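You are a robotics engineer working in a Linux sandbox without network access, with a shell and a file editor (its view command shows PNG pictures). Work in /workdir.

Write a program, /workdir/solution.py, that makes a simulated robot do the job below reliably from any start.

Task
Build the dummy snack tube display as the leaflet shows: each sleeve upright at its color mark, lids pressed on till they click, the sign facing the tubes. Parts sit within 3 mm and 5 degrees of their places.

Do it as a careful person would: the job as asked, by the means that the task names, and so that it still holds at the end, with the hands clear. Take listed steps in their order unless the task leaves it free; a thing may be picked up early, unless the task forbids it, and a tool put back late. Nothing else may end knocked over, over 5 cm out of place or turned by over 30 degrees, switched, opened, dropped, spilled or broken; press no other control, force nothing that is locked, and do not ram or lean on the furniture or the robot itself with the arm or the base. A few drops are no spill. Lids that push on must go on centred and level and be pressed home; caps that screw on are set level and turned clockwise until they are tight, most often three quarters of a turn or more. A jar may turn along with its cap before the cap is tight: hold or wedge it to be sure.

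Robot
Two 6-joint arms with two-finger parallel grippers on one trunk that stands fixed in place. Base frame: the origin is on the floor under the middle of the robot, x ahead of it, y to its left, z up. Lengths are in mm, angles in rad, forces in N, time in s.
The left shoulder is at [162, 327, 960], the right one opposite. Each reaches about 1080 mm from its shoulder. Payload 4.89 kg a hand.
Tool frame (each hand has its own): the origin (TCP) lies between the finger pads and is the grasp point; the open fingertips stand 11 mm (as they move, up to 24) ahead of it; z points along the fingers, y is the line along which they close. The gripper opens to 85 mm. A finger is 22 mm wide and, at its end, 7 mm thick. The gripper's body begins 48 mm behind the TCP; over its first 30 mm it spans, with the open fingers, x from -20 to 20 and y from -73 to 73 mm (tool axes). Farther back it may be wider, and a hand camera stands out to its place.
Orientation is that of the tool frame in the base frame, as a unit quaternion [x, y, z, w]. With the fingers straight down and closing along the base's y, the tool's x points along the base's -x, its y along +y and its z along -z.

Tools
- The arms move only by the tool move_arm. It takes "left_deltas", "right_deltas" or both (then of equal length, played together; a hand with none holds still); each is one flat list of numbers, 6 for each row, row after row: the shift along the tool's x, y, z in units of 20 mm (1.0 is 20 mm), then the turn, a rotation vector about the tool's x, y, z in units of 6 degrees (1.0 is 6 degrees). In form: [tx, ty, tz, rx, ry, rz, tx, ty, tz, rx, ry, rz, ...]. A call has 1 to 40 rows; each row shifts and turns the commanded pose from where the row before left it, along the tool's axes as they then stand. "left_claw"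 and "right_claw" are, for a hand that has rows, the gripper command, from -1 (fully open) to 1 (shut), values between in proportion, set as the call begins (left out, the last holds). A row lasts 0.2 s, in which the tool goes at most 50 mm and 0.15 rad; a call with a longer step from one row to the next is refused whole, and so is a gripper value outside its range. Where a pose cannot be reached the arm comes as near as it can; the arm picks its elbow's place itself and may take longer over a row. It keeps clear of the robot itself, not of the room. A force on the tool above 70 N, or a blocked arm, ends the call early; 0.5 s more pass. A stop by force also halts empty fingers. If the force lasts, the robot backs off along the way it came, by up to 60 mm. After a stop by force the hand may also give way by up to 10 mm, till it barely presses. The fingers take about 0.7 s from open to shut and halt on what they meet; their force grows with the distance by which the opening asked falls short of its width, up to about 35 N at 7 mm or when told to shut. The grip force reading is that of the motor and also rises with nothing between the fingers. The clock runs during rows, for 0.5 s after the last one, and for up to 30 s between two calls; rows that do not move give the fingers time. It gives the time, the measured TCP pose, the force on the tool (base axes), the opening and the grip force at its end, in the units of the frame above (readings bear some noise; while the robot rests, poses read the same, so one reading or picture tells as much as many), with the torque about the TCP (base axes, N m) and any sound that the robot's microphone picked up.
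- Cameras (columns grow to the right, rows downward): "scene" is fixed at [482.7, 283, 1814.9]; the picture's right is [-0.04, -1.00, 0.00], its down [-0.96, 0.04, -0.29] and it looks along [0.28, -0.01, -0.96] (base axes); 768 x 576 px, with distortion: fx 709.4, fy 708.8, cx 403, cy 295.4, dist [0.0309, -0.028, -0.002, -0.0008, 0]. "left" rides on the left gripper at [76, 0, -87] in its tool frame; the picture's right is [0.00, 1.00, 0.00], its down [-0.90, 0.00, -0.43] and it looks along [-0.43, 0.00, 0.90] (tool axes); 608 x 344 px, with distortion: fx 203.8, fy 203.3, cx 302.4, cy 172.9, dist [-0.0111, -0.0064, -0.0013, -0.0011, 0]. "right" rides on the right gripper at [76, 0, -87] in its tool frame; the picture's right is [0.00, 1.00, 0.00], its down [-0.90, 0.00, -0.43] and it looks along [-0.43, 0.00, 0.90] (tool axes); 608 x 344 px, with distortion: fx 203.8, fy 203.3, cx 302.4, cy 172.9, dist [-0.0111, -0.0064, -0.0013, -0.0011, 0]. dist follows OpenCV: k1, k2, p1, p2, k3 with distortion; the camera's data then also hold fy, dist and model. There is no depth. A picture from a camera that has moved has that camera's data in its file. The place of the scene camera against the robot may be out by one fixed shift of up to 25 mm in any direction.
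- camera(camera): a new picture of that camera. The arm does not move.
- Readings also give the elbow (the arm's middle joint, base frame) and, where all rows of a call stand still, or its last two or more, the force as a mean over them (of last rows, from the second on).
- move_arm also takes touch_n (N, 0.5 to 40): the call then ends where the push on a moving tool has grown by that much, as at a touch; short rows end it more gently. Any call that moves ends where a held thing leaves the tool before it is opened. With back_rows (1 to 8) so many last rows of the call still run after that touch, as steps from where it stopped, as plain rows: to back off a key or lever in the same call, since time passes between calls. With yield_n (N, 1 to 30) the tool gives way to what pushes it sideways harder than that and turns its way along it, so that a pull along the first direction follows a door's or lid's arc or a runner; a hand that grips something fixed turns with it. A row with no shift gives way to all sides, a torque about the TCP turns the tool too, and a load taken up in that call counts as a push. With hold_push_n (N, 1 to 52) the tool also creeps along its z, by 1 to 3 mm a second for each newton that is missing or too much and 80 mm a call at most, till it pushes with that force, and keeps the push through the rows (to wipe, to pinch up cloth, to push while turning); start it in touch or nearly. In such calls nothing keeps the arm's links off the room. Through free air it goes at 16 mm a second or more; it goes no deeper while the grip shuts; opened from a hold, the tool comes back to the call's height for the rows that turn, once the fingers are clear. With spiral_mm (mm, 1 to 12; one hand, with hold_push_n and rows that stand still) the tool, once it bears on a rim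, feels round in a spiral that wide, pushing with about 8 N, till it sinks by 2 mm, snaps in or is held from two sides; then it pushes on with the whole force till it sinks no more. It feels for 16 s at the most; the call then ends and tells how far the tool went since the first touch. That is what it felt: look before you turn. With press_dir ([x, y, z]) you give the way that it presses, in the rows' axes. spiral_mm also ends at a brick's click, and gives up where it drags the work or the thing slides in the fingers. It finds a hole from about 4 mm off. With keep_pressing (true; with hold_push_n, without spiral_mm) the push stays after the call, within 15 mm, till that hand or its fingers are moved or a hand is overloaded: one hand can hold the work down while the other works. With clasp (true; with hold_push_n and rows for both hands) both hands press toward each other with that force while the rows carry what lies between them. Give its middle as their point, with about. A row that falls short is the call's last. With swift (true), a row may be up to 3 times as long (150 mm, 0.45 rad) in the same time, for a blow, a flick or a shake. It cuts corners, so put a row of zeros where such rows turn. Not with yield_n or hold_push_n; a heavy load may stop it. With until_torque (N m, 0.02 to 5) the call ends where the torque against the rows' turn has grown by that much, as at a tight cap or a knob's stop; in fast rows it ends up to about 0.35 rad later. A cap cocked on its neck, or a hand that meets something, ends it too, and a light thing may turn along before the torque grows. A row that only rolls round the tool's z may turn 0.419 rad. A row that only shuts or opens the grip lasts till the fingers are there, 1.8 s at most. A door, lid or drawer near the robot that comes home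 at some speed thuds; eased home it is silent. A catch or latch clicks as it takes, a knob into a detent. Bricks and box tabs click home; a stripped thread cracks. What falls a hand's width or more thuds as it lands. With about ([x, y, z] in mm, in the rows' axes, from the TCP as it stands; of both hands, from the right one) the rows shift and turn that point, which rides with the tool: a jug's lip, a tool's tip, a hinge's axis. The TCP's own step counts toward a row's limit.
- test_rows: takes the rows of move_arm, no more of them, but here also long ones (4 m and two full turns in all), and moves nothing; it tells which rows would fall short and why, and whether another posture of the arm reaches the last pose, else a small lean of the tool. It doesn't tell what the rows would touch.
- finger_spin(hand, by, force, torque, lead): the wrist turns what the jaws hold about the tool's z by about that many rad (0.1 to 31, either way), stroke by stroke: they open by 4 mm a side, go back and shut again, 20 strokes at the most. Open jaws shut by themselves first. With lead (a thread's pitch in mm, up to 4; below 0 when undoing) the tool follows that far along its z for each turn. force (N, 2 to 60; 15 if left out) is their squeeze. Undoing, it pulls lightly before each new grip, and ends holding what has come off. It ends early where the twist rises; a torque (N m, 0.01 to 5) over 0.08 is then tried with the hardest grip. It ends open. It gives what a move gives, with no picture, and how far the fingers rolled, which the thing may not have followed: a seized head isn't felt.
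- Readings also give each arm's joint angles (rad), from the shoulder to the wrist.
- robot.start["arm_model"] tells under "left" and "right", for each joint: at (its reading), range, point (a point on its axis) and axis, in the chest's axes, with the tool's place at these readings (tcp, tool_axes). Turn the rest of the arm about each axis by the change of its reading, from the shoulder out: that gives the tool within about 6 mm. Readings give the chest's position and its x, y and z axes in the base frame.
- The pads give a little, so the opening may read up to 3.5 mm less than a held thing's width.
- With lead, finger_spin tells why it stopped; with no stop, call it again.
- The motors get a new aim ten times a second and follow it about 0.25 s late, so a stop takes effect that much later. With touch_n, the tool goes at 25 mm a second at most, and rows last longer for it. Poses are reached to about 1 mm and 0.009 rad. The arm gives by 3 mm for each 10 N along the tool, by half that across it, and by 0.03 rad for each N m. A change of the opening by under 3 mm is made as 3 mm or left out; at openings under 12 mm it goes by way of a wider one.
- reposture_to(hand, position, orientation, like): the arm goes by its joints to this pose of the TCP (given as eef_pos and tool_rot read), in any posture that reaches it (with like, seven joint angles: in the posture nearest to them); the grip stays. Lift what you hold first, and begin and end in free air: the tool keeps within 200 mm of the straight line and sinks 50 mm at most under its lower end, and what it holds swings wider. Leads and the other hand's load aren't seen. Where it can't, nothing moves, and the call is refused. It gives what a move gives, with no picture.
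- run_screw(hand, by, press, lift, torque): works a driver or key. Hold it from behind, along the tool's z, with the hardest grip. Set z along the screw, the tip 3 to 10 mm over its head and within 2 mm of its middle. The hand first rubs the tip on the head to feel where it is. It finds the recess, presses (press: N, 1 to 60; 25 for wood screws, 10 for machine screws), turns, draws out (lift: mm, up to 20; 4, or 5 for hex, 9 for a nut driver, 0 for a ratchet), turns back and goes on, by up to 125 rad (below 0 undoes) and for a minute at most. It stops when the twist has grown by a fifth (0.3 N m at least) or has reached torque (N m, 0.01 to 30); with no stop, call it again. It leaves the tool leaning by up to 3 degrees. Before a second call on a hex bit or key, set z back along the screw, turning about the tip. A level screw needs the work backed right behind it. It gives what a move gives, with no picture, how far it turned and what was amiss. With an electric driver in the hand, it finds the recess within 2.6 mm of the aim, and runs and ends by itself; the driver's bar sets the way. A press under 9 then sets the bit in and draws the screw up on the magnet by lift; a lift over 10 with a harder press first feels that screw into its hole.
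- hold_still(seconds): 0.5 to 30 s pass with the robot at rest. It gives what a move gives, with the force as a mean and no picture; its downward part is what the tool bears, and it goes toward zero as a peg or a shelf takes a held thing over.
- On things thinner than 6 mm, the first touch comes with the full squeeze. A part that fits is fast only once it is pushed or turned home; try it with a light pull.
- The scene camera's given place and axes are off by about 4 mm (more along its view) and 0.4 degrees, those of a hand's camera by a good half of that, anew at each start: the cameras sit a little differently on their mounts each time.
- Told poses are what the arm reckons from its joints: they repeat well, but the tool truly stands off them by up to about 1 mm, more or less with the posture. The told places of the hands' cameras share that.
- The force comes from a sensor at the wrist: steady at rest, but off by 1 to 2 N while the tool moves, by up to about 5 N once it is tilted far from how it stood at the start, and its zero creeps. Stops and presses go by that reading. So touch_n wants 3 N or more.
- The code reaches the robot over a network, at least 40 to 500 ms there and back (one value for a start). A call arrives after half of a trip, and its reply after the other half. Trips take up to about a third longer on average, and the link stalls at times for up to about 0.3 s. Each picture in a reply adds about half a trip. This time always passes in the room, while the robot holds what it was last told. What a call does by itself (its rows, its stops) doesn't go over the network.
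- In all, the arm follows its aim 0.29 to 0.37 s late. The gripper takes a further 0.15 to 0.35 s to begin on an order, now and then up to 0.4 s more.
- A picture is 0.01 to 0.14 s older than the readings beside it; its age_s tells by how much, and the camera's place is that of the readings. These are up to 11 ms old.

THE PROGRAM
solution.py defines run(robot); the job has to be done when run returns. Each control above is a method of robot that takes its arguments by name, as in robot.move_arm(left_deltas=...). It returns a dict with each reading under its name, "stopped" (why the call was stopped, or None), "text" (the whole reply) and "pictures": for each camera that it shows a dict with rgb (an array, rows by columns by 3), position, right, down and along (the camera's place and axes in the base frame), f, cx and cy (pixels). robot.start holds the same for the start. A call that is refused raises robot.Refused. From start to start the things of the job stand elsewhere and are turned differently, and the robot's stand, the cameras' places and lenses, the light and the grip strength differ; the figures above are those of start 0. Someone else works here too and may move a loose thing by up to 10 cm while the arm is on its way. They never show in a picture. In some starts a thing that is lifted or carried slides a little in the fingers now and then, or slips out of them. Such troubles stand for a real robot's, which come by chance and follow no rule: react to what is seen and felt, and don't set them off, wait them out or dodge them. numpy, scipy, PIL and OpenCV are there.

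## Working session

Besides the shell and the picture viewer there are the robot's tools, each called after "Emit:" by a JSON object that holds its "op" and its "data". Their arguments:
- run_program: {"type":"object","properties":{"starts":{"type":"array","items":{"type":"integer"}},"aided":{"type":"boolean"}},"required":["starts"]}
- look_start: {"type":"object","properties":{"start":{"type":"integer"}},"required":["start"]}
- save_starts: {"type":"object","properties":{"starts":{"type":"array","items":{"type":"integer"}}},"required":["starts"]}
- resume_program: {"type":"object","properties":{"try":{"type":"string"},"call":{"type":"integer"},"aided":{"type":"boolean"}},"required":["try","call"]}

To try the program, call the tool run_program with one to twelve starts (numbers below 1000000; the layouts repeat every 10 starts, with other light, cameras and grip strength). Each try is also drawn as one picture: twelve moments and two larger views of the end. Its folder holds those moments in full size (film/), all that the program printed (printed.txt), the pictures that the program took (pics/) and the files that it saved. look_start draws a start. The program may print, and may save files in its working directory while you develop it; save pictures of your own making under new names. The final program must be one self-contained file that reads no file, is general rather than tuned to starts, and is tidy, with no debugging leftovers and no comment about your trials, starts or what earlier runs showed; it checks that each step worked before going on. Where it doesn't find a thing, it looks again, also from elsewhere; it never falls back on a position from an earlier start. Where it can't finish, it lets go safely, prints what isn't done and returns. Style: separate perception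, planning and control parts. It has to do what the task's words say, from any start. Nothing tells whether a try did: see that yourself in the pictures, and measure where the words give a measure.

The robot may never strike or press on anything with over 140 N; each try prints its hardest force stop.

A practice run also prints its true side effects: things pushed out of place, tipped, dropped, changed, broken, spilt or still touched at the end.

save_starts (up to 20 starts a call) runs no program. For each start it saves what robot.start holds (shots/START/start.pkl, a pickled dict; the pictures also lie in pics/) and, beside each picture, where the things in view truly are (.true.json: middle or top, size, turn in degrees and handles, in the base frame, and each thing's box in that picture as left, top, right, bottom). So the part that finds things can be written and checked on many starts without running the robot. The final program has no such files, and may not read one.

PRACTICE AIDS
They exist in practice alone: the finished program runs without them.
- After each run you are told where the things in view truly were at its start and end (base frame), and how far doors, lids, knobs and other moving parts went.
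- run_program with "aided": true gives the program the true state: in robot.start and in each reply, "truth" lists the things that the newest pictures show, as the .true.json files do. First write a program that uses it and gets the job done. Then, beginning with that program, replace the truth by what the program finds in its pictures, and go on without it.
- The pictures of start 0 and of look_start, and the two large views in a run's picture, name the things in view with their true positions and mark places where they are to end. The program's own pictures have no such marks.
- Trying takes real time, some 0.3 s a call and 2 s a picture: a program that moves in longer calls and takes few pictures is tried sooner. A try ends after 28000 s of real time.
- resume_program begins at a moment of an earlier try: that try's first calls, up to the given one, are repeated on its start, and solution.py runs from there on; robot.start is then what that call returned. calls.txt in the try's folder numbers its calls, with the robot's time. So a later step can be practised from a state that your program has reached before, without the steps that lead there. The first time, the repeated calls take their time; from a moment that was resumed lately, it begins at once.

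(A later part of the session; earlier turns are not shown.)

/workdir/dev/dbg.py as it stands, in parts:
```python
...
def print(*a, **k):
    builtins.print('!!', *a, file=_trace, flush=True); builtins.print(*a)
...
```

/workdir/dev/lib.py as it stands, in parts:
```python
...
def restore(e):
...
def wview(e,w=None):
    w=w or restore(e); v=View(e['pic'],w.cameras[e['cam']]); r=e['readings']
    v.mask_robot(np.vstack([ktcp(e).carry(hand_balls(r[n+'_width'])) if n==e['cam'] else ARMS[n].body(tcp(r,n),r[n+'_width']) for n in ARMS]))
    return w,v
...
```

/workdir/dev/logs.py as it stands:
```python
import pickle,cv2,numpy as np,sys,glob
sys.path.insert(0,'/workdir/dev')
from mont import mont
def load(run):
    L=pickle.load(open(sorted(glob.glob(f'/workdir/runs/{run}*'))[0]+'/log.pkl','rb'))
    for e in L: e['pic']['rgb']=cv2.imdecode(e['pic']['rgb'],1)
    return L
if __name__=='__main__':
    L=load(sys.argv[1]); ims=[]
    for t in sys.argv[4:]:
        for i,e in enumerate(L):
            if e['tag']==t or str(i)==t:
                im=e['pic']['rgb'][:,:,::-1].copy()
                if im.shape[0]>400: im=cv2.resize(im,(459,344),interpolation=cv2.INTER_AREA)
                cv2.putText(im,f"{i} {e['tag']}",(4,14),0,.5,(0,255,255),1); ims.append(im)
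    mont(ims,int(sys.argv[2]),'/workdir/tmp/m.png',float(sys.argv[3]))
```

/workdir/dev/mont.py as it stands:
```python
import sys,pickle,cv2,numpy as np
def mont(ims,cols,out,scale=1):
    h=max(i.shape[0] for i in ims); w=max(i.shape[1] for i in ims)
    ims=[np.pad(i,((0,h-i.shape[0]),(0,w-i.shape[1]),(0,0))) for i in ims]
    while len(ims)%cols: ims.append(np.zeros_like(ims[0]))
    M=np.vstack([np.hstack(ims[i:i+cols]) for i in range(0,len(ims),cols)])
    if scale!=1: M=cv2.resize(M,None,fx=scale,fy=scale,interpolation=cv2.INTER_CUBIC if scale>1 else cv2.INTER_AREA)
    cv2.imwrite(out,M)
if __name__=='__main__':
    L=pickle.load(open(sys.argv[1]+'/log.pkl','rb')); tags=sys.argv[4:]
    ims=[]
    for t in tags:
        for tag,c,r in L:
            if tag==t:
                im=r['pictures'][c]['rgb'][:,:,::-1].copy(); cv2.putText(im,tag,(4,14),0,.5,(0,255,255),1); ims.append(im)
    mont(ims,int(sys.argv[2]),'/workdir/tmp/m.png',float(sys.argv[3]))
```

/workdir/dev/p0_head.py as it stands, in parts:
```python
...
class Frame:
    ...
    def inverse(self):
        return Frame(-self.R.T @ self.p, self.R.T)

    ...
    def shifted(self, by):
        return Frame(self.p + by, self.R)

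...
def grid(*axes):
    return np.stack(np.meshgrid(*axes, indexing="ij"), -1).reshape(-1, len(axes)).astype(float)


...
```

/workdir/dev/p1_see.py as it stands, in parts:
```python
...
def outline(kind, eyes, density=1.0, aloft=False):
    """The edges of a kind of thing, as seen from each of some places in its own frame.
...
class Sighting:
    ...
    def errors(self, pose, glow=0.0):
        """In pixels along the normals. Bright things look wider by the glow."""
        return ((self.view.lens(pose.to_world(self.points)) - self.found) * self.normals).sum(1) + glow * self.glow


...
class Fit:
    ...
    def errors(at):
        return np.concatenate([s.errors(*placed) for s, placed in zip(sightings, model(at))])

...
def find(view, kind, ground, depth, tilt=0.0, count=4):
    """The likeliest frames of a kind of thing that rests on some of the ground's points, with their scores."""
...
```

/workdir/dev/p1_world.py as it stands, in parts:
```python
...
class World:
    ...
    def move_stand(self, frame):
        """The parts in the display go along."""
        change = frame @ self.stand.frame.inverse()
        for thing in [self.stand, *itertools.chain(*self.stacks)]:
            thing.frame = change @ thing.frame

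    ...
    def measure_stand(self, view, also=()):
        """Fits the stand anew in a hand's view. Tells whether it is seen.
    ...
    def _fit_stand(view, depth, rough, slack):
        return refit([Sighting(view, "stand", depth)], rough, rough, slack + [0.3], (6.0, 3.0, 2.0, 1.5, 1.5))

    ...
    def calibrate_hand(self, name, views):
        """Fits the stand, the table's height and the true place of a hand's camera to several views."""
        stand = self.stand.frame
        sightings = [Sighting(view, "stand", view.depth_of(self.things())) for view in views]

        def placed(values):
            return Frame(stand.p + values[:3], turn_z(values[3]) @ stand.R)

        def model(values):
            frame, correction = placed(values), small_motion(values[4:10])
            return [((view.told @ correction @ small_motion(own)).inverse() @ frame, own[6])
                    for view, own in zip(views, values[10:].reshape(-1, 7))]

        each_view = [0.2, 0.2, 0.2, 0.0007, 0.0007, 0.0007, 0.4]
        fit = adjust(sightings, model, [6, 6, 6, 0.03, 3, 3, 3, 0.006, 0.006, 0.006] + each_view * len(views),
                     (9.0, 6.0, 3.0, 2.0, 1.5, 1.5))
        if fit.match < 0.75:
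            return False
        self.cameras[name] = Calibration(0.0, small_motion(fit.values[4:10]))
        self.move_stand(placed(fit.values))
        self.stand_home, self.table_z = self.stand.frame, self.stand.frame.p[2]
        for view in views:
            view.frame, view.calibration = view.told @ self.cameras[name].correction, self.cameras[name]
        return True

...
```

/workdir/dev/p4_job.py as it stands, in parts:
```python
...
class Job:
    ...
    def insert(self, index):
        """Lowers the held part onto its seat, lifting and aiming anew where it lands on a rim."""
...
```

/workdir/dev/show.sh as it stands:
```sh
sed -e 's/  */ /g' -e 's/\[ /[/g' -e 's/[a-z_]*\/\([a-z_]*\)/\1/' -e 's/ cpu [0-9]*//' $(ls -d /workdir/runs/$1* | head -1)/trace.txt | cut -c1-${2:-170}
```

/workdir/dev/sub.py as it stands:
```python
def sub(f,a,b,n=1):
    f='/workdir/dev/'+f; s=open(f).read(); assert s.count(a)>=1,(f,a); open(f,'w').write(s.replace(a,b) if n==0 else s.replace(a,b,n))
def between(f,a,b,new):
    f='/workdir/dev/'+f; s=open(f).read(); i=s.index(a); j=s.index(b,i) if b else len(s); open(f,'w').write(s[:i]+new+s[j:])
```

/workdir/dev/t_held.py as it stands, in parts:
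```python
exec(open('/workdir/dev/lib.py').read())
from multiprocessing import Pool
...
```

Emit:
{"op": "run_program", "data": {"starts": [40,41,42,43,44,45,46,47,48,49], "aided": true}}

```text
start 40: the program ran to its end; ended at 638 s after 308 calls; force stops 0; side effects: none; picture: runs/026_start40/film.png
truly, at the start (base frame, mm): display stand middle [809.0, 293.0, 751.0], turned -88.0 degrees; ballast weight middle [704.0, 99.0, 754.0], turned -179.0 degrees; wooden core middle [752.0, 489.0, 781.0], turned -59.0 degrees; green sleeve middle [754.0, 579.0, 783.0], turned 65.0 degrees; ballast weight middle [944.0, 350.0, 754.0], turned -56.0 degrees; wooden core middle [664.0, 391.0, 781.0], turned 46.0 degrees; pink sleeve middle [843.0, 582.0, 783.0], turned 11.0 degrees; ballast weight middle [680.0, 253.0, 754.0], turned 141.0 degrees; wooden core middle [870.0, 480.0, 781.0], turned 95.0 degrees; blue sleeve middle [668.0, 620.0, 783.0], turned -111.0 degrees; display sign middle [830.0, -108.0, 835.0], turned -162.0 degrees; tube lid middle [673.0, -7.0, 747.0], turned 149.0 degrees; tube lid middle [857.0, 92.0, 747.0], turned 74.0 degrees; tube lid middle [975.0, 64.0, 747.0], turned 166.0 degrees; mold panel middle [818.0, -443.0, 773.0], turned 0.0 degrees; mold panel middle [818.0, -407.0, 773.0], turned 0.0 degrees
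truly, at the end (base frame, mm): display stand middle [809.0, 293.0, 751.0], turned -88.0 degrees; ballast weight middle [799.0, 206.0, 772.0], turned -178.0 degrees; green sleeve middle [793.0, 380.0, 810.0], turned 36.0 degrees; ballast weight middle [792.0, 380.0, 772.0], turned -56.0 degrees; pink sleeve middle [795.0, 293.0, 810.0], turned -49.0 degrees; ballast weight middle [795.0, 292.0, 772.0], turned 141.0 degrees; blue sleeve middle [799.0, 205.0, 810.0], turned -111.0 degrees; display sign middle [854.0, 295.0, 836.0], turned -88.0 degrees; tube lid middle [793.0, 380.0, 848.0], turned 150.0 degrees; tube lid middle [795.0, 293.0, 848.0], turned 75.0 degrees; tube lid middle [799.0, 205.0, 848.0], turned 126.0 degrees
adding a sleeve: the sleeve is not where it was
The display is built.
t=638 cpu=73 pics=121

start 41: the program ran to its end; ended at 617 s after 274 calls; force stops 0; side effects: none; picture: runs/026_start41/film.png
truly, at the start (base frame, mm): display stand middle [766.0, 323.0, 751.0], turned 139.0 degrees; ballast weight middle [652.0, 117.0, 754.0], turned -93.0 degrees; wooden core middle [744.0, 671.0, 781.0], turned 74.0 degrees; green sleeve middle [775.0, 570.0, 783.0], turned 13.0 degrees; ballast weight middle [967.0, 257.0, 754.0], turned 4.0 degrees; wooden core middle [856.0, 672.0, 781.0], turned 107.0 degrees; pink sleeve middle [954.0, 567.0, 783.0], turned 56.0 degrees; ballast weight middle [981.0, 132.0, 754.0], turned 146.0 degrees; wooden core middle [981.0, 396.0, 781.0], turned 44.0 degrees; blue sleeve middle [690.0, 515.0, 783.0], turned 151.0 degrees; display sign middle [877.0, -129.0, 835.0], turned -172.0 degrees; tube lid middle [745.0, -54.0, 747.0], turned 19.0 degrees; tube lid middle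 [800.0, 105.0, 747.0], turned -21.0 degrees; tube lid middle [882.0, 6.0, 747.0], turned -92.0 degrees
truly, at the end (base frame, mm): display stand middle [766.0, 323.0, 751.0], turned 139.0 degrees; ballast weight middle [841.0, 277.0, 772.0], turned -93.0 degrees; green sleeve middle [842.0, 277.0, 810.0], turned 12.0 degrees; ballast weight middle [776.0, 334.0, 772.0], turned 4.0 degrees; pink sleeve middle [776.0, 333.0, 810.0], turned 56.0 degrees; ballast weight middle [710.0, 391.0, 772.0], turned 146.0 degrees; blue sleeve middle [710.0, 391.0, 810.0], turned -149.0 degrees; display sign middle [738.0, 290.0, 836.0], turned 139.0 degrees; tube lid middle [710.0, 391.0, 848.0], turned 18.0 degrees; tube lid middle [776.0, 333.0, 848.0], turned -21.0 degrees; tube lid middle [842.0, 277.0, 848.0], turned -93.0 degrees
The display is built.
t=617 cpu=60 pics=106

start 42: the program ran to its end; ended at 624 s after 282 calls; force stops 0; side effects: none; picture: runs/026_start42/film.png
truly, at the start (base frame, mm): display stand middle [820.0, 306.0, 751.0], turned -90.0 degrees; ballast weight middle [956.0, 230.0, 754.0], turned 6.0 degrees; wooden core middle [711.0, 684.0, 781.0], turned 75.0 degrees; green sleeve middle [788.0, 551.0, 783.0], turned -105.0 degrees; ballast weight middle [670.0, 169.0, 754.0], turned -35.0 degrees; wooden core middle [972.0, 438.0, 781.0], turned -61.0 degrees; pink sleeve middle [967.0, 556.0, 783.0], turned -126.0 degrees; ballast weight middle [924.0, 116.0, 754.0], turned 13.0 degrees; wooden core middle [710.0, 445.0, 781.0], turned 36.0 degrees; blue sleeve middle [678.0, 567.0, 783.0], turned 159.0 degrees; display sign middle [772.0, -129.0, 835.0], turned -150.0 degrees; tube lid middle [667.0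, -6.0, 747.0], turned 3.0 degrees; tube lid middle [771.0, 87.0, 747.0], turned -99.0 degrees; tube lid middle [933.0, -34.0, 747.0], turned 97.0 degrees; sign rest middle [771.0, -126.0, 750.0], turned -60.0 degrees
truly, at the end (base frame, mm): display stand middle [820.0, 306.0, 751.0], turned -90.0 degrees; ballast weight middle [806.0, 306.0, 772.0], turned 6.0 degrees; green sleeve middle [807.0, 393.0, 810.0], turned -126.0 degrees; ballast weight middle [807.0, 393.0, 772.0], turned -35.0 degrees; pink sleeve middle [806.0, 306.0, 810.0], turned -115.0 degrees; ballast weight middle [805.0, 219.0, 772.0], turned 13.0 degrees; blue sleeve middle [805.0, 219.0, 810.0], turned 158.0 degrees; display sign middle [865.0, 306.0, 836.0], turned -90.0 degrees; tube lid middle [805.0, 219.0, 848.0], turned 3.0 degrees; tube lid middle [806.0, 306.0, 848.0], turned -99.0 degrees; tube lid middle [807.0, 393.0, 848.0], turned 68.0 degrees
The display is built.
t=623 cpu=69 pics=110

start 43: the program ran to its end; ended at 584 s after 300 calls; force stops 0; side effects: none; picture: runs/026_start43/film.png
truly, at the start (base frame, mm): display stand middle [851.0, 446.0, 751.0], turned -91.0 degrees; ballast weight middle [656.0, 307.0, 754.0], turned 160.0 degrees; wooden core middle [972.0, 466.0, 781.0], turned 116.0 degrees; green sleeve middle [710.0, 441.0, 783.0], turned 141.0 degrees; ballast weight middle [756.0, 173.0, 754.0], turned -173.0 degrees; wooden core middle [973.0, 265.0, 781.0], turned -42.0 degrees; pink sleeve middle [856.0, 688.0, 783.0], turned -175.0 degrees; ballast weight middle [909.0, 168.0, 754.0], turned 94.0 degrees; wooden core middle [986.0, 665.0, 781.0], turned -162.0 degrees; blue sleeve middle [690.0, 585.0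, 783.0], turned -99.0 degrees; display sign middle [796.0, -123.0, 835.0], turned -146.0 degrees; tube lid middle [700.0, 14.0, 747.0], turned -34.0 degrees; tube lid middle [823.0, 87.0, 747.0], turned -166.0 degrees; tube lid middle [998.0, 71.0, 747.0], turned 53.0 degrees; sign rest middle [795.0, -120.0, 750.0], turned -56.0 degrees
truly, at the end (base frame, mm): display stand middle [851.0, 446.0, 751.0], turned -91.0 degrees; ballast weight middle [837.0, 446.0, 772.0], turned 160.0 degrees; green sleeve middle [837.0, 534.0, 810.0], turned 151.0 degrees; ballast weight middle [838.0, 533.0, 772.0], turned -173.0 degrees; pink sleeve middle [837.0, 446.0, 810.0], turned -175.0 degrees; ballast weight middle [835.0, 359.0, 772.0], turned 94.0 degrees; blue sleeve middle [835.0, 360.0, 810.0], turned -99.0 degrees; display sign middle [896.0, 446.0, 836.0], turned -91.0 degrees; tube lid middle [837.0, 534.0, 848.0], turned -34.0 degrees; tube lid middle [837.0, 446.0, 848.0], turned -166.0 degrees; tube lid middle [835.0, 360.0, 848.0], turned -16.0 degrees
The display is built.
t=584 cpu=57 pics=117

start 44: the program ran to its end; ended at 1062 s after 404 calls; force stops 0; side effects: none; picture: runs/026_start44/film.png
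truly, at the start (base frame, mm): display stand middle [848.0, 307.0, 751.0], turned -68.0 degrees; ballast weight middle [649.0, 112.0, 754.0], turned -71.0 degrees; wooden core middle [666.0, 577.0, 781.0], turned 133.0 degrees; green sleeve middle [863.0, 606.0, 783.0], turned 169.0 degrees; ballast weight middle [671.0, 280.0, 754.0], turned 72.0 degrees; wooden core middle [687.0, 427.0, 781.0], turned -167.0 degrees; pink sleeve middle [969.0, 566.0, 783.0], turned 15.0 degrees; ballast weight middle [992.0, 1.0, 754.0], turned -50.0 degrees; wooden core middle [884.0, 501.0, 781.0], turned 166.0 degrees; blue sleeve middle [694.0, 665.0, 783.0], turned -46.0 degrees; display sign middle [916.0, -116.0, 835.0], turned -150.0 degrees; tube lid middle [768.0, 102.0, 747.0], turned -73.0 degrees; tube lid middle [707.0, -15.0, 747.0], turned 174.0 degrees; tube lid middle [892.0, 9.0, 747.0], turned 164.0 degrees
truly, at the end (base frame, mm): display stand middle [848.0, 307.0, 751.0], turned -68.0 degrees; ballast weight middle [867.0, 221.0, 772.0], turned -71.0 degrees; green sleeve middle [802.0, 382.0, 810.0], turned 168.0 degrees; ballast weight middle [835.0, 301.0, 772.0], turned 72.0 degrees; pink sleeve middle [836.0, 301.0, 810.0], turned 5.0 degrees; ballast weight middle [802.0, 382.0, 772.0], turned -50.0 degrees; blue sleeve middle [868.0, 221.0, 810.0], turned -46.0 degrees; display sign middle [889.0, 323.0, 836.0], turned -68.0 degrees; tube lid middle [836.0, 301.0, 848.0], turned -73.0 degrees; tube lid middle [802.0, 381.0, 848.0], turned 174.0 degrees; tube lid middle [868.0, 221.0, 848.0], turned 163.0 degrees
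finding the stand: the views of the stand don't agree
finding the stand: the views of the stand don't agree
finding the stand: the views of the stand don't agree
finding the stand: the views of the stand don't agree
adding a core: the core is not where it was
The display is built.
t=1062 cpu=151 pics=164

start 45: the program ran to its end; ended at 573 s after 297 calls; force stops 0; side effects: none; picture: runs/026_start45/film.png
truly, at the start (base frame, mm): display stand middle [824.0, 327.0, 751.0], turned 148.0 degrees; ballast weight middle [671.0, 128.0, 754.0], turned -96.0 degrees; wooden core middle [762.0, 520.0, 781.0], turned 113.0 degrees; green sleeve middle [760.0, 611.0, 783.0], turned 25.0 degrees; ballast weight middle [800.0, 138.0, 754.0], turned -56.0 degrees; wooden core middle [990.0, 556.0, 781.0], turned -38.0 degrees; pink sleeve middle [869.0, 545.0, 783.0], turned -87.0 degrees; ballast weight middle [968.0, 114.0, 754.0], turned -166.0 degrees; wooden core middle [829.0, 688.0, 781.0], turned 178.0 degrees; blue sleeve middle [687.0, 717.0, 783.0], turned -11.0 degrees; display sign middle [825.0, -119.0, 835.0], turned -164.0 degrees; tube lid middle [700.0, -27.0, 747.0], turned -20.0 degrees; tube lid middle [864.0, 47.0, 747.0], turned 97.0 degrees; tube lid middle [973.0, -12.0, 747.0], turned 40.0 degrees
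truly, at the end (base frame, mm): display stand middle [824.0, 327.0, 751.0], turned 148.0 degrees; green sleeve middle [907.0, 294.0, 810.0], turned 24.0 degrees; blue sleeve middle [757.0, 385.0, 810.0], turned -10.0 degrees; display sign middle [800.0, 289.0, 836.0], turned 148.0 degrees; tube lid middle [757.0, 385.0, 848.0], turned -20.0 degrees; tube lid middle [832.0, 340.0, 848.0], turned 96.0 degrees; tube lid middle [907.0, 294.0, 848.0], turned 39.0 degrees
The display is built.
t=573 cpu=68 pics=117

start 46: the program ran to its end; ended at 953 s after 426 calls; force stops 0; side effects: none; picture: runs/026_start46/film.png
truly, at the start (base frame, mm): display stand middle [811.0, 315.0, 751.0], turned -96.0 degrees; ballast weight middle [741.0, 103.0, 754.0], turned 85.0 degrees; wooden core middle [688.0, 439.0, 781.0], turned 8.0 degrees; green sleeve middle [883.0, 671.0, 783.0], turned 86.0 degrees; ballast weight middle [668.0, 287.0, 754.0], turned -87.0 degrees; wooden core middle [787.0, 562.0, 781.0], turned -103.0 degrees; pink sleeve middle [869.0, 553.0, 783.0], turned 1.0 degrees; ballast weight middle [951.0, 268.0, 754.0], turned -89.0 degrees; wooden core middle [970.0, 517.0, 781.0], turned -147.0 degrees; blue sleeve middle [687.0, 550.0, 783.0], turned -56.0 degrees; display sign middle [775.0, -130.0, 835.0], turned 157.0 degrees; tube lid middle [678.0, -18.0, 747.0], turned 162.0 degrees; tube lid middle [805.0, 21.0, 747.0], turned -95.0 degrees; tube lid middle [913.0, 104.0, 747.0], turned -164.0 degrees; sign rest middle [776.0, -128.0, 750.0], turned -113.0 degrees
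truly, at the end (base frame, mm): display stand middle [811.0, 315.0, 751.0], turned -96.0 degrees; ballast weight middle [807.0, 402.0, 772.0], turned 85.0 degrees; green sleeve middle [807.0, 402.0, 810.0], turned 87.0 degrees; ballast weight middle [798.0, 317.0, 772.0], turned -87.0 degrees; wooden core middle [766.0, 153.0, 764.0], turned 95.0 degrees; pink sleeve middle [798.0, 317.0, 810.0], turned -1.0 degrees; ballast weight middle [788.0, 230.0, 772.0], turned -89.0 degrees; blue sleeve middle [790.0, 228.0, 810.0], turned 3.0 degrees; display sign middle [857.0, 311.0, 836.0], turned -96.0 degrees; tube lid middle [807.0, 402.0, 848.0], turned 171.0 degrees; tube lid middle [790.0, 228.0, 848.0], turned -96.0 degrees; tube lid middle [798.0, 317.0, 848.0], turned -164.0 degrees
adding a sleeve: stopped in row 3 (left hand): the held thing left the tool; the commanded pose is now the measured one
adding a sleeve: the sleeve has left the fingers
adding a sleeve: stopped in row 3 (left hand): the held thing left the tool; the commanded pose is now the measured one
adding a sleeve: the sleeve has left the fingers
The display is built.
t=953 cpu=132 pics=169

start 47: the program ran to its end; ended at 502 s after 172 calls; force stops 0; side effects: none; picture: runs/026_start47/film.png
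truly, at the start (base frame, mm): display stand middle [849.0, -453.0, 751.0], turned -98.0 degrees; ballast weight middle [751.0, -673.0, 754.0], turned 38.0 degrees; wooden core middle [608.0, -425.0, 781.0], turned 50.0 degrees; green sleeve middle [1053.0, -161.0, 783.0], turned 81.0 degrees; ballast weight middle [709.0, -306.0, 754.0], turned -92.0 degrees; wooden core middle [789.0, -208.0, 781.0], turned 12.0 degrees; pink sleeve middle [938.0, -234.0, 783.0], turned -98.0 degrees; ballast weight middle [475.0, -781.0, 754.0], turned -132.0 degrees; wooden core middle [1079.0, -256.0, 781.0], turned 105.0 degrees; blue sleeve middle [890.0, -134.0, 783.0], turned -68.0 degrees; display sign middle [510.0, -690.0, 835.0], turned 137.0 degrees; tube lid middle [542.0, -522.0, 747.0], turned -70.0 degrees; tube lid middle [632.0, -603.0, 747.0], turned 138.0 degrees; tube lid middle [786.0, -767.0, 747.0], turned 162.0 degrees; sign rest middle [512.0, -687.0, 750.0], turned -133.0 degrees
truly, at the end (base frame, mm): display stand middle [849.0, -453.0, 751.0], turned -98.0 degrees; ballast weight middle [751.0, -673.0, 754.0], turned 38.0 degrees; wooden core middle [608.0, -425.0, 781.0], turned 50.0 degrees; green sleeve middle [1053.0, -161.0, 783.0], turned 81.0 degrees; ballast weight middle [709.0, -306.0, 754.0], turned -92.0 degrees; wooden core middle [789.0, -208.0, 781.0], turned 12.0 degrees; pink sleeve middle [938.0, -234.0, 783.0], turned -98.0 degrees; ballast weight middle [475.0, -781.0, 754.0], turned -132.0 degrees; wooden core middle [1079.0, -256.0, 781.0], turned 105.0 degrees; blue sleeve middle [890.0, -134.0, 783.0], turned -68.0 degrees; display sign middle [510.0, -690.0, 835.0], turned 137.0 degrees; tube lid middle [542.0,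 -522.0, 747.0], turned -70.0 degrees; tube lid middle [632.0, -603.0, 747.0], turned 138.0 degrees; tube lid middle [786.0, -767.0, 747.0], turned 162.0 degrees; sign rest middle [512.0, -687.0, 750.0], turned -133.0 degrees; mold panel middle [316.0, -911.0, 773.0], turned -45.0 degrees
finding the stand: the views of the stand don't agree
finding the stand: the views of the stand don't agree
finding the stand: the views of the stand don't agree
finding the stand: the views of the stand don't agree
finding the stand: the views of the stand don't agree
finding the stand: the views of the stand don't agree
finding the stand: the views of the stand don't agree
finding the stand: the views of the stand don't agree
Not done: weight 1, weight 2, weight 3, core 1, core 2, core 3, sleeve 1, sleeve 2, sleeve 3, lid 1, lid 2, lid 3, the press on lid 1, the press on lid 2, the press on lid 3, the sign.
t=502 cpu=143 pics=80

start 48: the program ran to its end; ended at 800 s after 381 calls; force stops 0; side effects: tubes pink broken; picture: runs/026_start48/film.png
truly, at the start (base frame, mm): display stand middle [752.0, -418.0, 751.0], turned -133.0 degrees; ballast weight middle [657.0, -275.0, 754.0], turned -65.0 degrees; wooden core middle [823.0, -139.0, 781.0], turned 82.0 degrees; green sleeve middle [900.0, -195.0, 783.0], turned -89.0 degrees; ballast weight middle [617.0, -358.0, 754.0], turned -62.0 degrees; wooden core middle [867.0, -456.0, 781.0], turned 143.0 degrees; pink sleeve middle [926.0, -300.0, 783.0], turned 150.0 degrees; ballast weight middle [684.0, -633.0, 754.0], turned -21.0 degrees; wooden core middle [995.0, -360.0, 781.0], turned -9.0 degrees; blue sleeve middle [1014.0, -103.0, 783.0], turned -94.0 degrees; display sign middle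 [447.0, -695.0, 835.0], turned 126.0 degrees; tube lid middle [468.0, -528.0, 747.0], turned 131.0 degrees; tube lid middle [530.0, -457.0, 747.0], turned 41.0 degrees; tube lid middle [592.0, -703.0, 747.0], turned -92.0 degrees; sign rest middle [449.0, -693.0, 750.0], turned -144.0 degrees
truly, at the end (base frame, mm): display stand middle [752.0, -418.0, 751.0], turned -133.0 degrees; ballast weight middle [802.0, -345.0, 772.0], turned -65.0 degrees; wooden core middle [682.0, -473.0, 808.0], turned 142.0 degrees; green sleeve middle [900.0, -195.0, 783.0], turned -89.0 degrees; ballast weight middle [742.0, -408.0, 772.0], turned -62.0 degrees; wooden core middle [742.0, -408.0, 808.0], turned 145.0 degrees; pink sleeve middle [626.0, -323.0, 783.0], turned 88.0 degrees; ballast weight middle [682.0, -473.0, 772.0], turned -20.0 degrees; wooden core middle [801.0, -345.0, 808.0], turned -80.0 degrees; blue sleeve middle [1014.0, -103.0, 783.0], turned -94.0 degrees; display sign middle [447.0, -695.0, 835.0], turned 126.0 degrees; tube lid middle [468.0, -528.0, 747.0], turned 131.0 degrees; tube lid middle [530.0, -457.0, 747.0], turned 41.0 degrees; tube lid middle [592.0, -703.0, 747.0], turned -92.0 degrees; sign rest middle [449.0, -693.0, 750.0], turned -144.0 degrees; mold panel middle [281.0, -876.0, 773.0], turned -45.0 degrees
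adding a sleeve: stopped in row 3 (right hand): the held thing left the tool; the commanded pose is now the measured one
adding a sleeve: the sleeve has left the fingers
adding a sleeve: the sleeve is not seen in the fingers
adding a sleeve: the sleeve has left the fingers
adding a sleeve: the sleeve has left the fingers
adding a sleeve: the sleeve has left the fingers
adding a sleeve: the sleeve doesn't go home
adding a sleeve: the sleeve has left the fingers
Not done: sleeve 1, sleeve 2, sleeve 3, lid 1, lid 2, lid 3, the press on lid 1, the press on lid 2, the press on lid 3, the sign.
t=800 cpu=161 pics=145

start 49: the program ran to its end; ended at 1445 s after 868 calls; force stops 0; side effects: none; picture: runs/026_start49/film.png
truly, at the start (base frame, mm): display stand middle [845.0, 323.0, 751.0], turned 18.0 degrees; ballast weight middle [762.0, 106.0, 754.0], turned 88.0 degrees; wooden core middle [651.0, 690.0, 781.0], turned 162.0 degrees; green sleeve middle [764.0, 606.0, 783.0], turned 9.0 degrees; ballast weight middle [939.0, 98.0, 754.0], turned -85.0 degrees; wooden core middle [893.0, 515.0, 781.0], turned -138.0 degrees; pink sleeve middle [915.0, 658.0, 783.0], turned -120.0 degrees; ballast weight middle [946.0, -83.0, 754.0], turned 174.0 degrees; wooden core middle [658.0, 463.0, 781.0], turned 4.0 degrees; blue sleeve middle [661.0, 543.0, 783.0], turned 143.0 degrees; display sign middle [768.0, -104.0, 835.0], turned -169.0 degrees; tube lid middle [649.0, -1.0, 747.0], turned -68.0 degrees; tube lid middle [778.0, 1.0, 747.0], turned 179.0 degrees; tube lid middle [923.0, -2.0, 747.0], turned 171.0 degrees; sign rest middle [767.0, -101.0, 750.0], turned -79.0 degrees
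truly, at the end (base frame, mm): display stand middle [845.0, 323.0, 751.0], turned 18.0 degrees; ballast weight middle [711.0, 122.0, 754.0], turned 109.0 degrees; wooden core middle [651.0, 690.0, 781.0], turned 162.0 degrees; green sleeve middle [764.0, 606.0, 783.0], turned 9.0 degrees; ballast weight middle [939.0, 98.0, 754.0], turned -85.0 degrees; wooden core middle [893.0, 515.0, 781.0], turned -138.0 degrees; pink sleeve middle [915.0, 658.0, 783.0], turned -120.0 degrees; ballast weight middle [946.0, -83.0, 754.0], turned 174.0 degrees; wooden core middle [658.0, 463.0, 781.0], turned 4.0 degrees; blue sleeve middle [661.0, 543.0, 783.0], turned 143.0 degrees; display sign middle [768.0, -104.0, 835.0], turned -169.0 degrees; tube lid middle [649.0, -1.0, 747.0], turned -68.0 degrees; tube lid middle [778.0, 1.0, 747.0], turned 179.0 degrees; tube lid middle [923.0, -2.0, 747.0], turned 171.0 degrees
finding the stand: the views of the stand don't agree
finding the stand: the views of the stand don't agree
adding a weight: the weight doesn't go home
adding a weight: the weight doesn't go home
adding a weight: the weight doesn't go home
adding a weight: the weight doesn't go home
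adding a weight: stopped in row 3 (left hand): the held thing left the tool; the commanded pose is now the measured one
adding a weight: the weight doesn't go home
adding a weight: the weight doesn't go home
adding a weight: the weight doesn't go home
Not done: weight 1, weight 2, weight 3, core 1, core 2, core 3, sleeve 1, sleeve 2, sleeve 3, lid 1, lid 2, lid 3, the press on lid 1, the press on lid 2, the press on lid 3, the sign.
t=1445 cpu=361 pics=348
```

```bash
cd /workdir/dev; for r in 47 49; do sh show.sh 026_start$r 170 | grep -v "^ [.#]" | head -22; done; python3 logs.py 026_start47 3 0.8 1 2 3 4 5 6 7 8 9
```

```text
--- step 0 call 0: finding the stand
 survey st(846,-437) le(1070,-558,t30) re(514,-671) si(514,-671) li(543,-506) li(633,-585) li(785,-745) co(608,-411) slp(931,-221) we(706,-293) slb(884,-122) slg(1044,-14
 measure_stand True [851.4 -438.5 740.5] -98.23 err[2.4 14.5 1. ] tilt 0
 register True [3.1 2.6 17.5]
 calibrate_hand False n8 z740.0 [0. 0. 0.]
!! finding the stand: the views of the stand don't agree
--- step 1 call 21: getting clear
--- step 2 call 21: finding the stand
 measure_stand True [851.5 -437.9 740.5] -98.25 err[2.5 15.1 1. ] tilt 0 (2s)
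 register True [3.1 3.2 17.5]
 calibrate_hand False n8 z740.0 [0. 0. 0.]
!! finding the stand: the views of the stand don't agree
--- step 3 call 43: getting clear
--- step 4 call 43: finding the stand
 measure_stand True [851.4 -438. 740.6] -98.24 err[2.4 15. 1.1] tilt 0
 register True [2.9 3. 17.7]
 calibrate_hand False n8 z740.0 [0. 0. 0.]
!! finding the stand: the views of the stand don't agree
--- step 5 call 65: getting clear
--- step 6 call 65: finding the stand
 measure_stand True [851.5 -437.2 740.7] -98.23 err[2.5 15.8 1.2] tilt 0
 register True [3.1 3.8 17.7]
--- step 0 call 0: finding the stand
 survey st(830,316) le(1100,188,t30) re(755,-103) si(755,-103) li(637,-5) li(765,-2) li(908,-5) co(646,454) sl(649,532) co(639,678) co(877,505) slp(898,645) we(923,94) we
 measure_stand True [830.3 315.1 741.9] 17.88 err[-14.7 -7.9 2.4] tilt 0
 register True [-4.7 1. 17.6]
 calibrate_hand False n8 z740.0 [0. 0. 0.]
!! finding the stand: the views of the stand don't agree
--- step 1 call 21: getting clear
--- step 2 call 21: finding the stand
 measure_stand True [830.4 314.8 741.9] 17.87 err[-14.6 -8.2 2.4] tilt 0 (2s)
 register True [-4.5 0.8 17.6]
 calibrate_hand False n8 z740.0 [0. 0. 0.]
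!! finding the stand: the views of the stand don't agree
--- step 3 call 43: getting clear
--- step 4 call 43: finding the stand
 measure_stand True [830.4 314.6 742.2] 17.87 err[-14.6 -8.4 2.7] tilt 0 (2s)
 register True [-4.5 0.4 17.9]
 calibrate_hand True n8 z740.1 [2.7 -0.1 1.5]
 register True [0.9 5.1 16.2]
 read_marks ['green', 'pink', 'blue']
--- step 5 call 65: adding a weight
== left weight [762.4 106.3 754.6] lean [0. -0.] to [840.7 307. 810.4] [0. -0.] cost 23
 measure weight [763.1 105.6 754.6] True e0.6 err[1.1 -0.4 0.6] tilt 0
```

View /workdir/tmp/m.png

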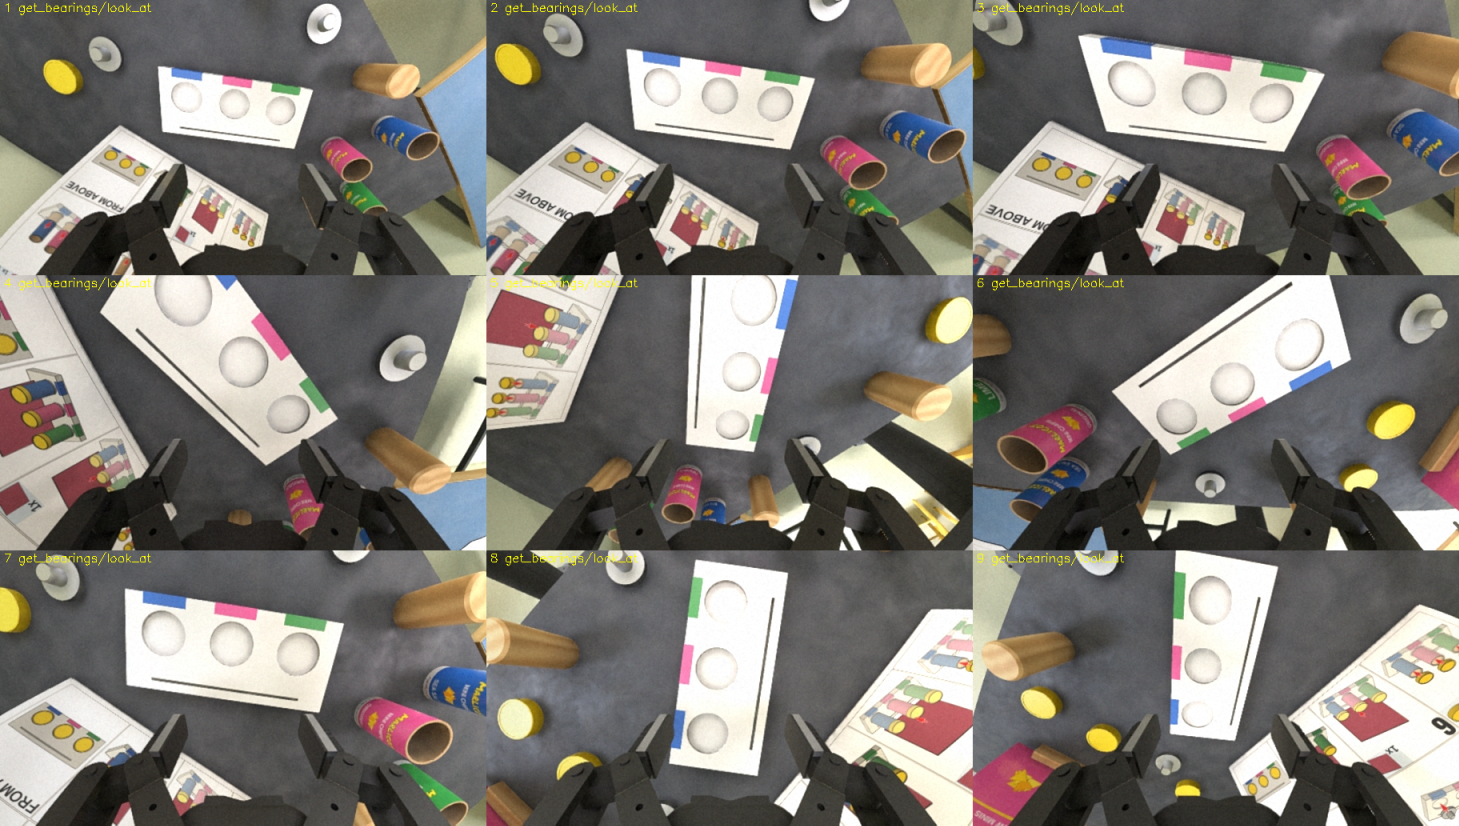

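```bash
cd /workdir/dev; cat > /tmp/ed.py <<'EOF'
import sys; sys.path.insert(0,'/workdir/dev')
from sub import *
between('p1_world.py','        places = grid(*[np.arange(-130, 131, 8.0)]','    @staticmethod','''        places = grid(*[np.arange(-130, 131, 8.0)] * 2, [0]) + self.stand.frame.p
        roughs = [self.stand.frame] + [frame for _, frame in find(view, "stand", places, depth, 0.0, 2)]
        frame, fit = max((self._fit_stand(view, depth, rough, [3, 3, 1 if home else 4, 0, 0, 0.02]) for rough in roughs),
                         key=lambda pair: pair[1].match * (pair[1].count > 40))
        if fit.count <= 40 or fit.match < 0.7:
            return False
        self.move_stand(frame)
        self.stand_home = home and frame
        return True

''')
EOF
python3 /tmp/ed.py; cat > /tmp/a.py <<'EOF'
exec(open('/workdir/dev/lib.py').read())
a0=adjust
def adjust(*a,**k):
    f=a0(*a,**k); adjust.last=f; adjust.s=a[0]; adjust.m=a[1]; return f
def report():
    f=adjust.last; out=[]
    for s,(pose,glow) in zip(adjust.s,adjust.m(f.values)):
        ok=s.trust*(np.abs(s.errors(pose,glow))<0.8)
        cross=np.abs(outline('stand',pose.inverse().p[None]).tangents[0][:,1]).max()
        out.append(ok.mean())
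    return f'{f.match:.2f} min {min(out):.2f}'
for run in [f'026_start{r}' for r in range(40,50)]+[f'021_start{r}' for r in range(30,40)]:
    L=load(run)[:10]
    e=L[1]; w,v=wview(e); ok=w.measure_stand(v); m1=adjust.last.match
    t=[t for t in e['truth'] if t['name']=='display stand'][0]['centre']
    e1=w.stand.frame.p[:2]-t[:2]
    views=[wview(e,w)[1] for e in L[2:10]]; keep=w.stand.frame
    ok2=w.calibrate_hand(L[1]['cam'],views); r=report(); e2=w.stand.frame.p-[t[0],t[1],740]
    w2=restore(L[2]); w2.stand.frame=keep.shifted(15*keep.R[:,0]); views=[wview(e,w2)[1] for e in L[2:10]]
    ok3=w2.calibrate_hand(L[1]['cam'],views)
    print(run,ok,e1,ok2,r,e2,'| bad',ok3,report(),w2.stand.frame.p[:2]-t[:2])
EOF
python3 /tmp/a.py
```

```text
026_start40 True [ 0.46 -1.88] True 0.98 min 0.97 [ 0.14 -0.22  0.03] | bad False 0.70 min 0.64 [  1.11 -16.86]
026_start41 True [ 2.14 -2.82] True 0.99 min 0.98 [-0.58 -0.67 -0.95] | bad True 0.99 min 0.98 [-0.58 -0.66]
026_start42 True [-2.71 -1.4 ] True 0.98 min 0.97 [-0.35 -0.55 -0.17] | bad False 0.70 min 0.62 [ -2.76 -16.4 ]
026_start43 True [-1.76 -1.36] True 0.98 min 0.97 [-0.47  0.18  0.03] | bad False 0.70 min 0.62 [ -1.97 -16.36]
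026_start44 True [-3.89  0.63] True 0.97 min 0.97 [-0.96 -0.32 -0.07] | bad True 0.97 min 0.97 [-0.96 -0.33]
026_start45 True [-3.1  -1.73] True 0.97 min 0.96 [-0.44  0.16 -0.72] | bad True 0.97 min 0.96 [-0.45  0.17]
026_start46 True [ 0.46 -1.14] True 0.98 min 0.97 [ 0.65 -0.64 -0.67] | bad True 0.98 min 0.97 [ 0.65 -0.65]
026_start47 True [ 0.54 -0.48] True 0.98 min 0.98 [-0.51 -1.27  1.48] | bad True 0.98 min 0.98 [-0.51 -1.27]
026_start48 True [-1.05 -3.13] True 0.99 min 0.98 [-1.08 -0.16  0.49] | bad False 0.71 min 0.68 [-11.29 -14.09]
026_start49 True [-0.79 -3.5 ] True 0.98 min 0.97 [0.83 0.57 1.19] | bad True 0.98 min 0.97 [0.84 0.57]
021_start30 True [ 2.03 -2.44] True 0.98 min 0.98 [ 0.39 -0.54  0.08] | bad False 0.71 min 0.64 [  2.6  -17.43]
021_start31 True [-2.06 -1.93] True 0.98 min 0.97 [-0.49  0.55  0.7 ] | bad True 0.98 min 0.97 [-0.5   0.56]
021_start32 True [-0.21 -1.15] True 0.98 min 0.98 [-0.26  0.15  0.23] | bad False 0.70 min 0.63 [ -0.24 -16.15]
021_start33 True [-1.52 -0.84] True 0.96 min 0.95 [ 0.25 -0.51  0.39] | bad True 0.76 min 0.67 [ 0.13 -9.6 ]
021_start34 True [-4.86  1.22] True 0.98 min 0.98 [-0.85  0.79  1.42] | bad True 0.98 min 0.98 [-0.85  0.78]
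021_start35 True [-1.24 -1.34] True 0.98 min 0.98 [-0.49  0.43 -0.06] | bad True 0.98 min 0.98 [-0.49  0.44]
021_start36 True [-1.72 -0.52] True 0.98 min 0.97 [-0.19 -0.14 -0.49] | bad True 0.98 min 0.97 [-0.19 -0.15]
021_start37 True [-2.16  0.13] True 0.98 min 0.97 [ 1.59 -0.11  0.66] | bad True 0.77 min 0.71 [ 0.64 -6.57]
021_start38 True [ 0.59 -1.8 ] True 0.98 min 0.98 [1.13 0.06 1.04] | bad False 0.70 min 0.67 [ -9.62 -12.79]
021_start39 True [-2.61 -3.49] True 0.98 min 0.98 [-0.6  -0.15  0.05] | bad True 0.98 min 0.98 [-0.59 -0.15]
```

```bash
cd /workdir/dev; sed -i 's/        if fit.match < 0.75:/        if fit.match < 0.87:/' p1_world.py; sh show.sh 026_start46 175 | awk '/^== left sleeve/{n++} n>=3' | grep -v "^ #" | head -75
```

```text
== left sleeve blue [687.6 549.4 782.3] lean [-88. -0.] to [789.4 229.5 936.7] [-90. -0.] cost 0
 . 320.1 take l n8 open=78 p[687.9 549.5 871.3] e[0.3 0.1 0.6] r[-3 -3 0] F[-0.6 -0.3 -0.5] w78.3 
 . 323.9 take l n5 touch=8 p[688.4 549.1 814.9] e[0.3 -0.3 -0.8] r[-3 -4 1] F[-0.1 -0.6 0. ] w78.3 
 measure sleeve [687.6 549.3 782.3] True e0.7 err[0.6 -0.7 -0.7] tilt 0
 . 326.5 take l n3 open=51 p[688.6 549.2 815.1] e[0.1 0. 0.1] r[-2 -3 1] F[-0.3 -0.3 0.1] w51.6 
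 measure sleeve [688.4 549.4 782.3] True e0.7 err[0.4 -0.6 -0.7] tilt 0
 . 329.5 carry l n3 p[688.6 549.5 835.3] e[0.1 0.2 0.3] r[0 -4 0] F[0.2 -0.6 -0.5] w51.6 
 . 338.4 carry l n40 p[824.6 198.8 936.1] e[35.3 -30.7 -0.6] r[2 -5 -269] F[0.2 -0.3 -0.8] w51.6 
 . 340.4 carry l n5 p[788.2 229.4 936. ] e[-1.1 -0.1 -0.7] r[2 -5 -1] F[0. -0.8 0. ] w51.6 
 measure_held False same err[-10.2 -87.4 93.3] tilt 0
 . 343.8 line_up l n3 open=44 p[788. 229.2 936. ] e[0. -0.1 0. ] r[0 -2 -1] F[0.2 -0.6 -0.3] w44.3 
!! adding a sleeve: the sleeve has left the fingers
--- step 12 call 156: getting clear
 . 345.7 get_clear l n3 open=58 p[788. 229.2 936. ] e[0. -0.1 0. ] r[0 -2 -1] F[0.2 -0.6 -0.3] w58.3 
 . 347.8 get_clear l n6 p[787.7 229.3 996.2] e[-0.3 0. 0.2] r[0 -2 -1] F[0.2 0. -0.8] w58.3 
--- step 13 call 158: examining a sleeve
 . 351.4 look_at l n13 p[616.7 292.2 992.2] e[-0.1 0.5 0.2] r[-2 3 0] F[0.1 0.8 -0.9] w58.3 
 . 356.1 look_at l n16 p[755.6 49.3 991.6] e[-0.6 -1. -0.4] r[3 3 -3] F[-0.9 0.3 -0.8] w58.3 
 . 362.6 look_at l n25 p[726.2 400.9 992.1] e[0.6 0.4 0.1] r[0 1 -1] F[0.4 -0.5 -0.6] w58.3 
 locate False n3 sleeve blue [787.8 229.5 903.3] tilt 0 err[-10.2 -87.5 93.3] tilt 0 (6s)
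--- step 14 call 164: finding all things
 . 373.6 park l n16 open=85 p[374.3 635.2 1099.2] e[0.6 0.7 -0.8] r[1 -2 2] F[-0.1 -0.2 -0.3] w85.3 
--- step 15 call 166: examining a sleeve
 . 379.7 look_at l n8 p[511.7 515.6 991.7] e[1.3 0.3 -0.3] r[1 -1 2] F[0.1 0.8 -1.4] w85.3 
 . 384.9 look_at l n19 p[805.8 407.1 991.8] e[-0.8 -0.4 -0.2] r[-2 -5 0] F[-0.9 -0.5 -0.2] w85.3 
 . 393.0 look_at l n33 p[689.5 728.9 992.3] e[-0.1 0. 0.3] r[-2 -5 1] F[-0.3 0.4 -0.2] w85.3 
 locate True n3 sleeve blue [689.3 546.5 782.3] tilt 0 err[0.3 -1.5 -0.7] tilt 0 (7s)
--- step 16 call 172: adding a sleeve
== left sleeve blue [689.3 546.5 782.3] lean [43.6 -0. ] to [789.4 229.5 936.7] [70. -0.] cost 4
 . 406.5 take l n22 open=78 p[689.9 546.6 870.6] e[0.6 0. -0.1] r[-1 -1 1] F[0.1 0.2 0.2] w78.3 
 . 410.3 take l n5 touch=8 p[689.6 547.8 815.8] e[-0.4 0.6 0. ] r[-2 1 -3] F[0.1 -0.3 -0.2] w78.3 
 measure sleeve [690.2 547.5 782.3] True e0.7 err[1.2 -0.5 -0.7] tilt 0
 . 413.3 take l n3 open=51 p[689.5 547.5 815.2] e[-0.1 -0.1 -0.4] r[-1 -1 0] F[-0.2 -0.3 0.1] w60.8 stopped in row 3 (left hand): the held thing left the tool; the commanded p
!! adding a sleeve: stopped in row 3 (left hand): the held thing left the tool; the commanded pose is now the measured one
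--- step 17 call 177: getting clear
 . 415.6 get_clear l n3 open=75 p[689.5 547.5 815.2] e[0. 0. 0.] r[-1 -1 0] F[-0.2 -0.3 0.1] w75.6 
 . 417.9 get_clear l n7 p[689.4 547.4 875.4] e[-0.1 -0.1 0.2] r[-1 -1 0] F[0.3 -0.5 -0.1] w75.6 
--- step 18 call 179: examining a sleeve
 . 420.6 look_at l n9 p[510.9 516.3 991.8] e[-0. 0.4 -0.2] r[1 -3 -3] F[0.2 1.1 -1. ] w75.6 
 . 425.2 look_at l n16 p[752.1 376.2 992.5] e[-0.4 -0.3 0.5] r[-5 3 -5] F[-0.5 0.1 -0.2] w75.6 
 . 432.7 look_at l n30 p[690.8 729.8 991.4] e[0.6 0.3 -0.6] r[-4 -2 7] F[0.5 0. -0.3] w75.6 
 locate True n3 sleeve blue [689.4 547. 782.3] tilt 0 err[0.4 -1. -0.7] tilt 0 (8s)
--- step 19 call 185: adding a sleeve
== left sleeve blue [689.4 547. 782.3] lean [68.7 -0. ] to [789.4 229.5 936.7] [90. -0.] cost 4
 . 447.6 take l n25 open=78 p[689. 546.7 870.8] e[-0.4 -0.3 0.1] r[3 1 2] F[-0.2 -0.2 -0.1] w78.3 
 . 451.4 take l n5 touch=8 p[690.3 547.5 816.1] e[0.1 0.2 0.3] r[1 0 -4] F[0. 0. -0.4] w78.3 
 measure sleeve [690. 547.8 782.3] True e0.7 err[1. -0.2 -0.7] tilt 0
 . 453.8 take l n3 open=51 p[690.3 547.5 816.3] e[0.1 0. 0. ] r[-1 -2 -1] F[-0.1 -0.3 -0.3] w51.6 
 measure sleeve [690.3 547.6 782.3] True e0.7 err[0.3 0.6 -0.7] tilt 0
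 . 456.1 carry l n3 p[690.1 547.2 836.7] e[-0.2 -0.2 0.4] r[2 -2 -1] F[0.2 -0.4 -0.1] w51.6 
 . 462.2 carry l n26 p[788.7 229.3 936.6] e[-0.7 -0.2 -0.1] r[5 1 5] F[-0.6 -0.5 -0.3] w51.6 
 measure_held False same err[-9.3 -87.5 92.5] tilt 0
 . 465.5 line_up l n3 open=44 p[788.6 229.2 936.6] e[-0.1 0. 0.1] r[3 0 4] F[-0.8 -0.5 -0.2] w44.3 
!! adding a sleeve: the sleeve has left the fingers
--- step 20 call 195: getting clear
 . 467.3 get_clear l n3 open=58 p[788.6 229.2 936.6] e[-0.1 0. 0.1] r[3 0 4] F[-0.6 -0.8 -0.2] w58.3 
 . 469.6 get_clear l n7 p[788.5 229.4 997. ] e[-0.2 0.2 0.5] r[3 0 4] F[-0.2 0. -0.3] w58.3 
--- step 21 call 197: examining a sleeve
 . 474.6 look_at l n19 p[617.4 291.9 992.6] e[-0.1 0.1 0.6] r[1 -6 4] F[0.2 0.1 -1.1] w58.3 
 . 478.9 look_at l n14 p[697.2 71.7 991.9] e[-0.4 -0.3 -0.1] r[2 2 -4] F[-1.1 0.1 -1.3] w58.3 
 . 484.6 look_at l n21 p[725.8 400.5 991.6] e[-0.5 -0. -0.4] r[-6 0 1] F[0. 0.2 -0.4] w58.3 
 locate False n3 sleeve blue [788.6 229.5 902.6] tilt 0 err[-9.4 -87.5 92.6] tilt 0 (8s)
--- step 22 call 203: finding all things
 . 499.0 park l n24 open=85 p[232.4 758.5 1099.2] e[-0.1 -0.1 -0.8] r[-5 -6 1] F[-0.2 -0.6 -0.9] w85.3 
 . 501.5 park r n8 open=85 p[231.6 -758. 1098.9] e[-0.9 0.8 -1.1] r[0 -2 -2] F[0.3 -0.2 -0.7] w85.3 
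--- step 23 call 206: examining a sleeve
 . 507.6 park r n8 open=85 p[373.3 -633.4 1099. ] e[-0.4 1.3 -1. ] r[0 0 -2] F[-0.6 -0.4 -0.4] w85.3 
 . 511.6 look_at l n15 p[516.5 468.5 991.8] e[0.4 0.1 -0.2] r[-2 -1 -1] F[0.1 0.3 -0.6] w85.3 
 . 516.9 look_at l n19 p[757.5 266. 992.4] e[-0. 0.2 0.4] r[-4 -2 3] F[-1.1 -0.2 -0.3] w85.3 
 . 524.0 look_at l n29 p[662.8 615.1 992.5] e[-0.9 -0.9 0.5] r[-8 -1 7] F[0. -0.3 0.4] w85.3 
 locate True n3 sleeve blue [695.4 436.9 782.3] tilt 0 err[1.4 -0.1 -0.7] tilt 0 (9s)
--- step 24 call 213: adding a sleeve
== left sleeve blue [695.4 436.9 782.3] lean [27.6 -0. ] to [789.4 229.5 936.7] [70. -0.] cost 14
 . 538.7 take l n18 open=78 p[695.8 437.4 870.1] e[0.4 0.6 -0.6] r[5 -3 2] F[-0.3 -0.2 0. ] w78.3 
 . 542.5 take l n5 touch=8 p[695.6 437.1 815.5] e[0. 0.1 -0.2] r[2 -2 2] F[-0.1 0.2 0.3] w78.3 
```

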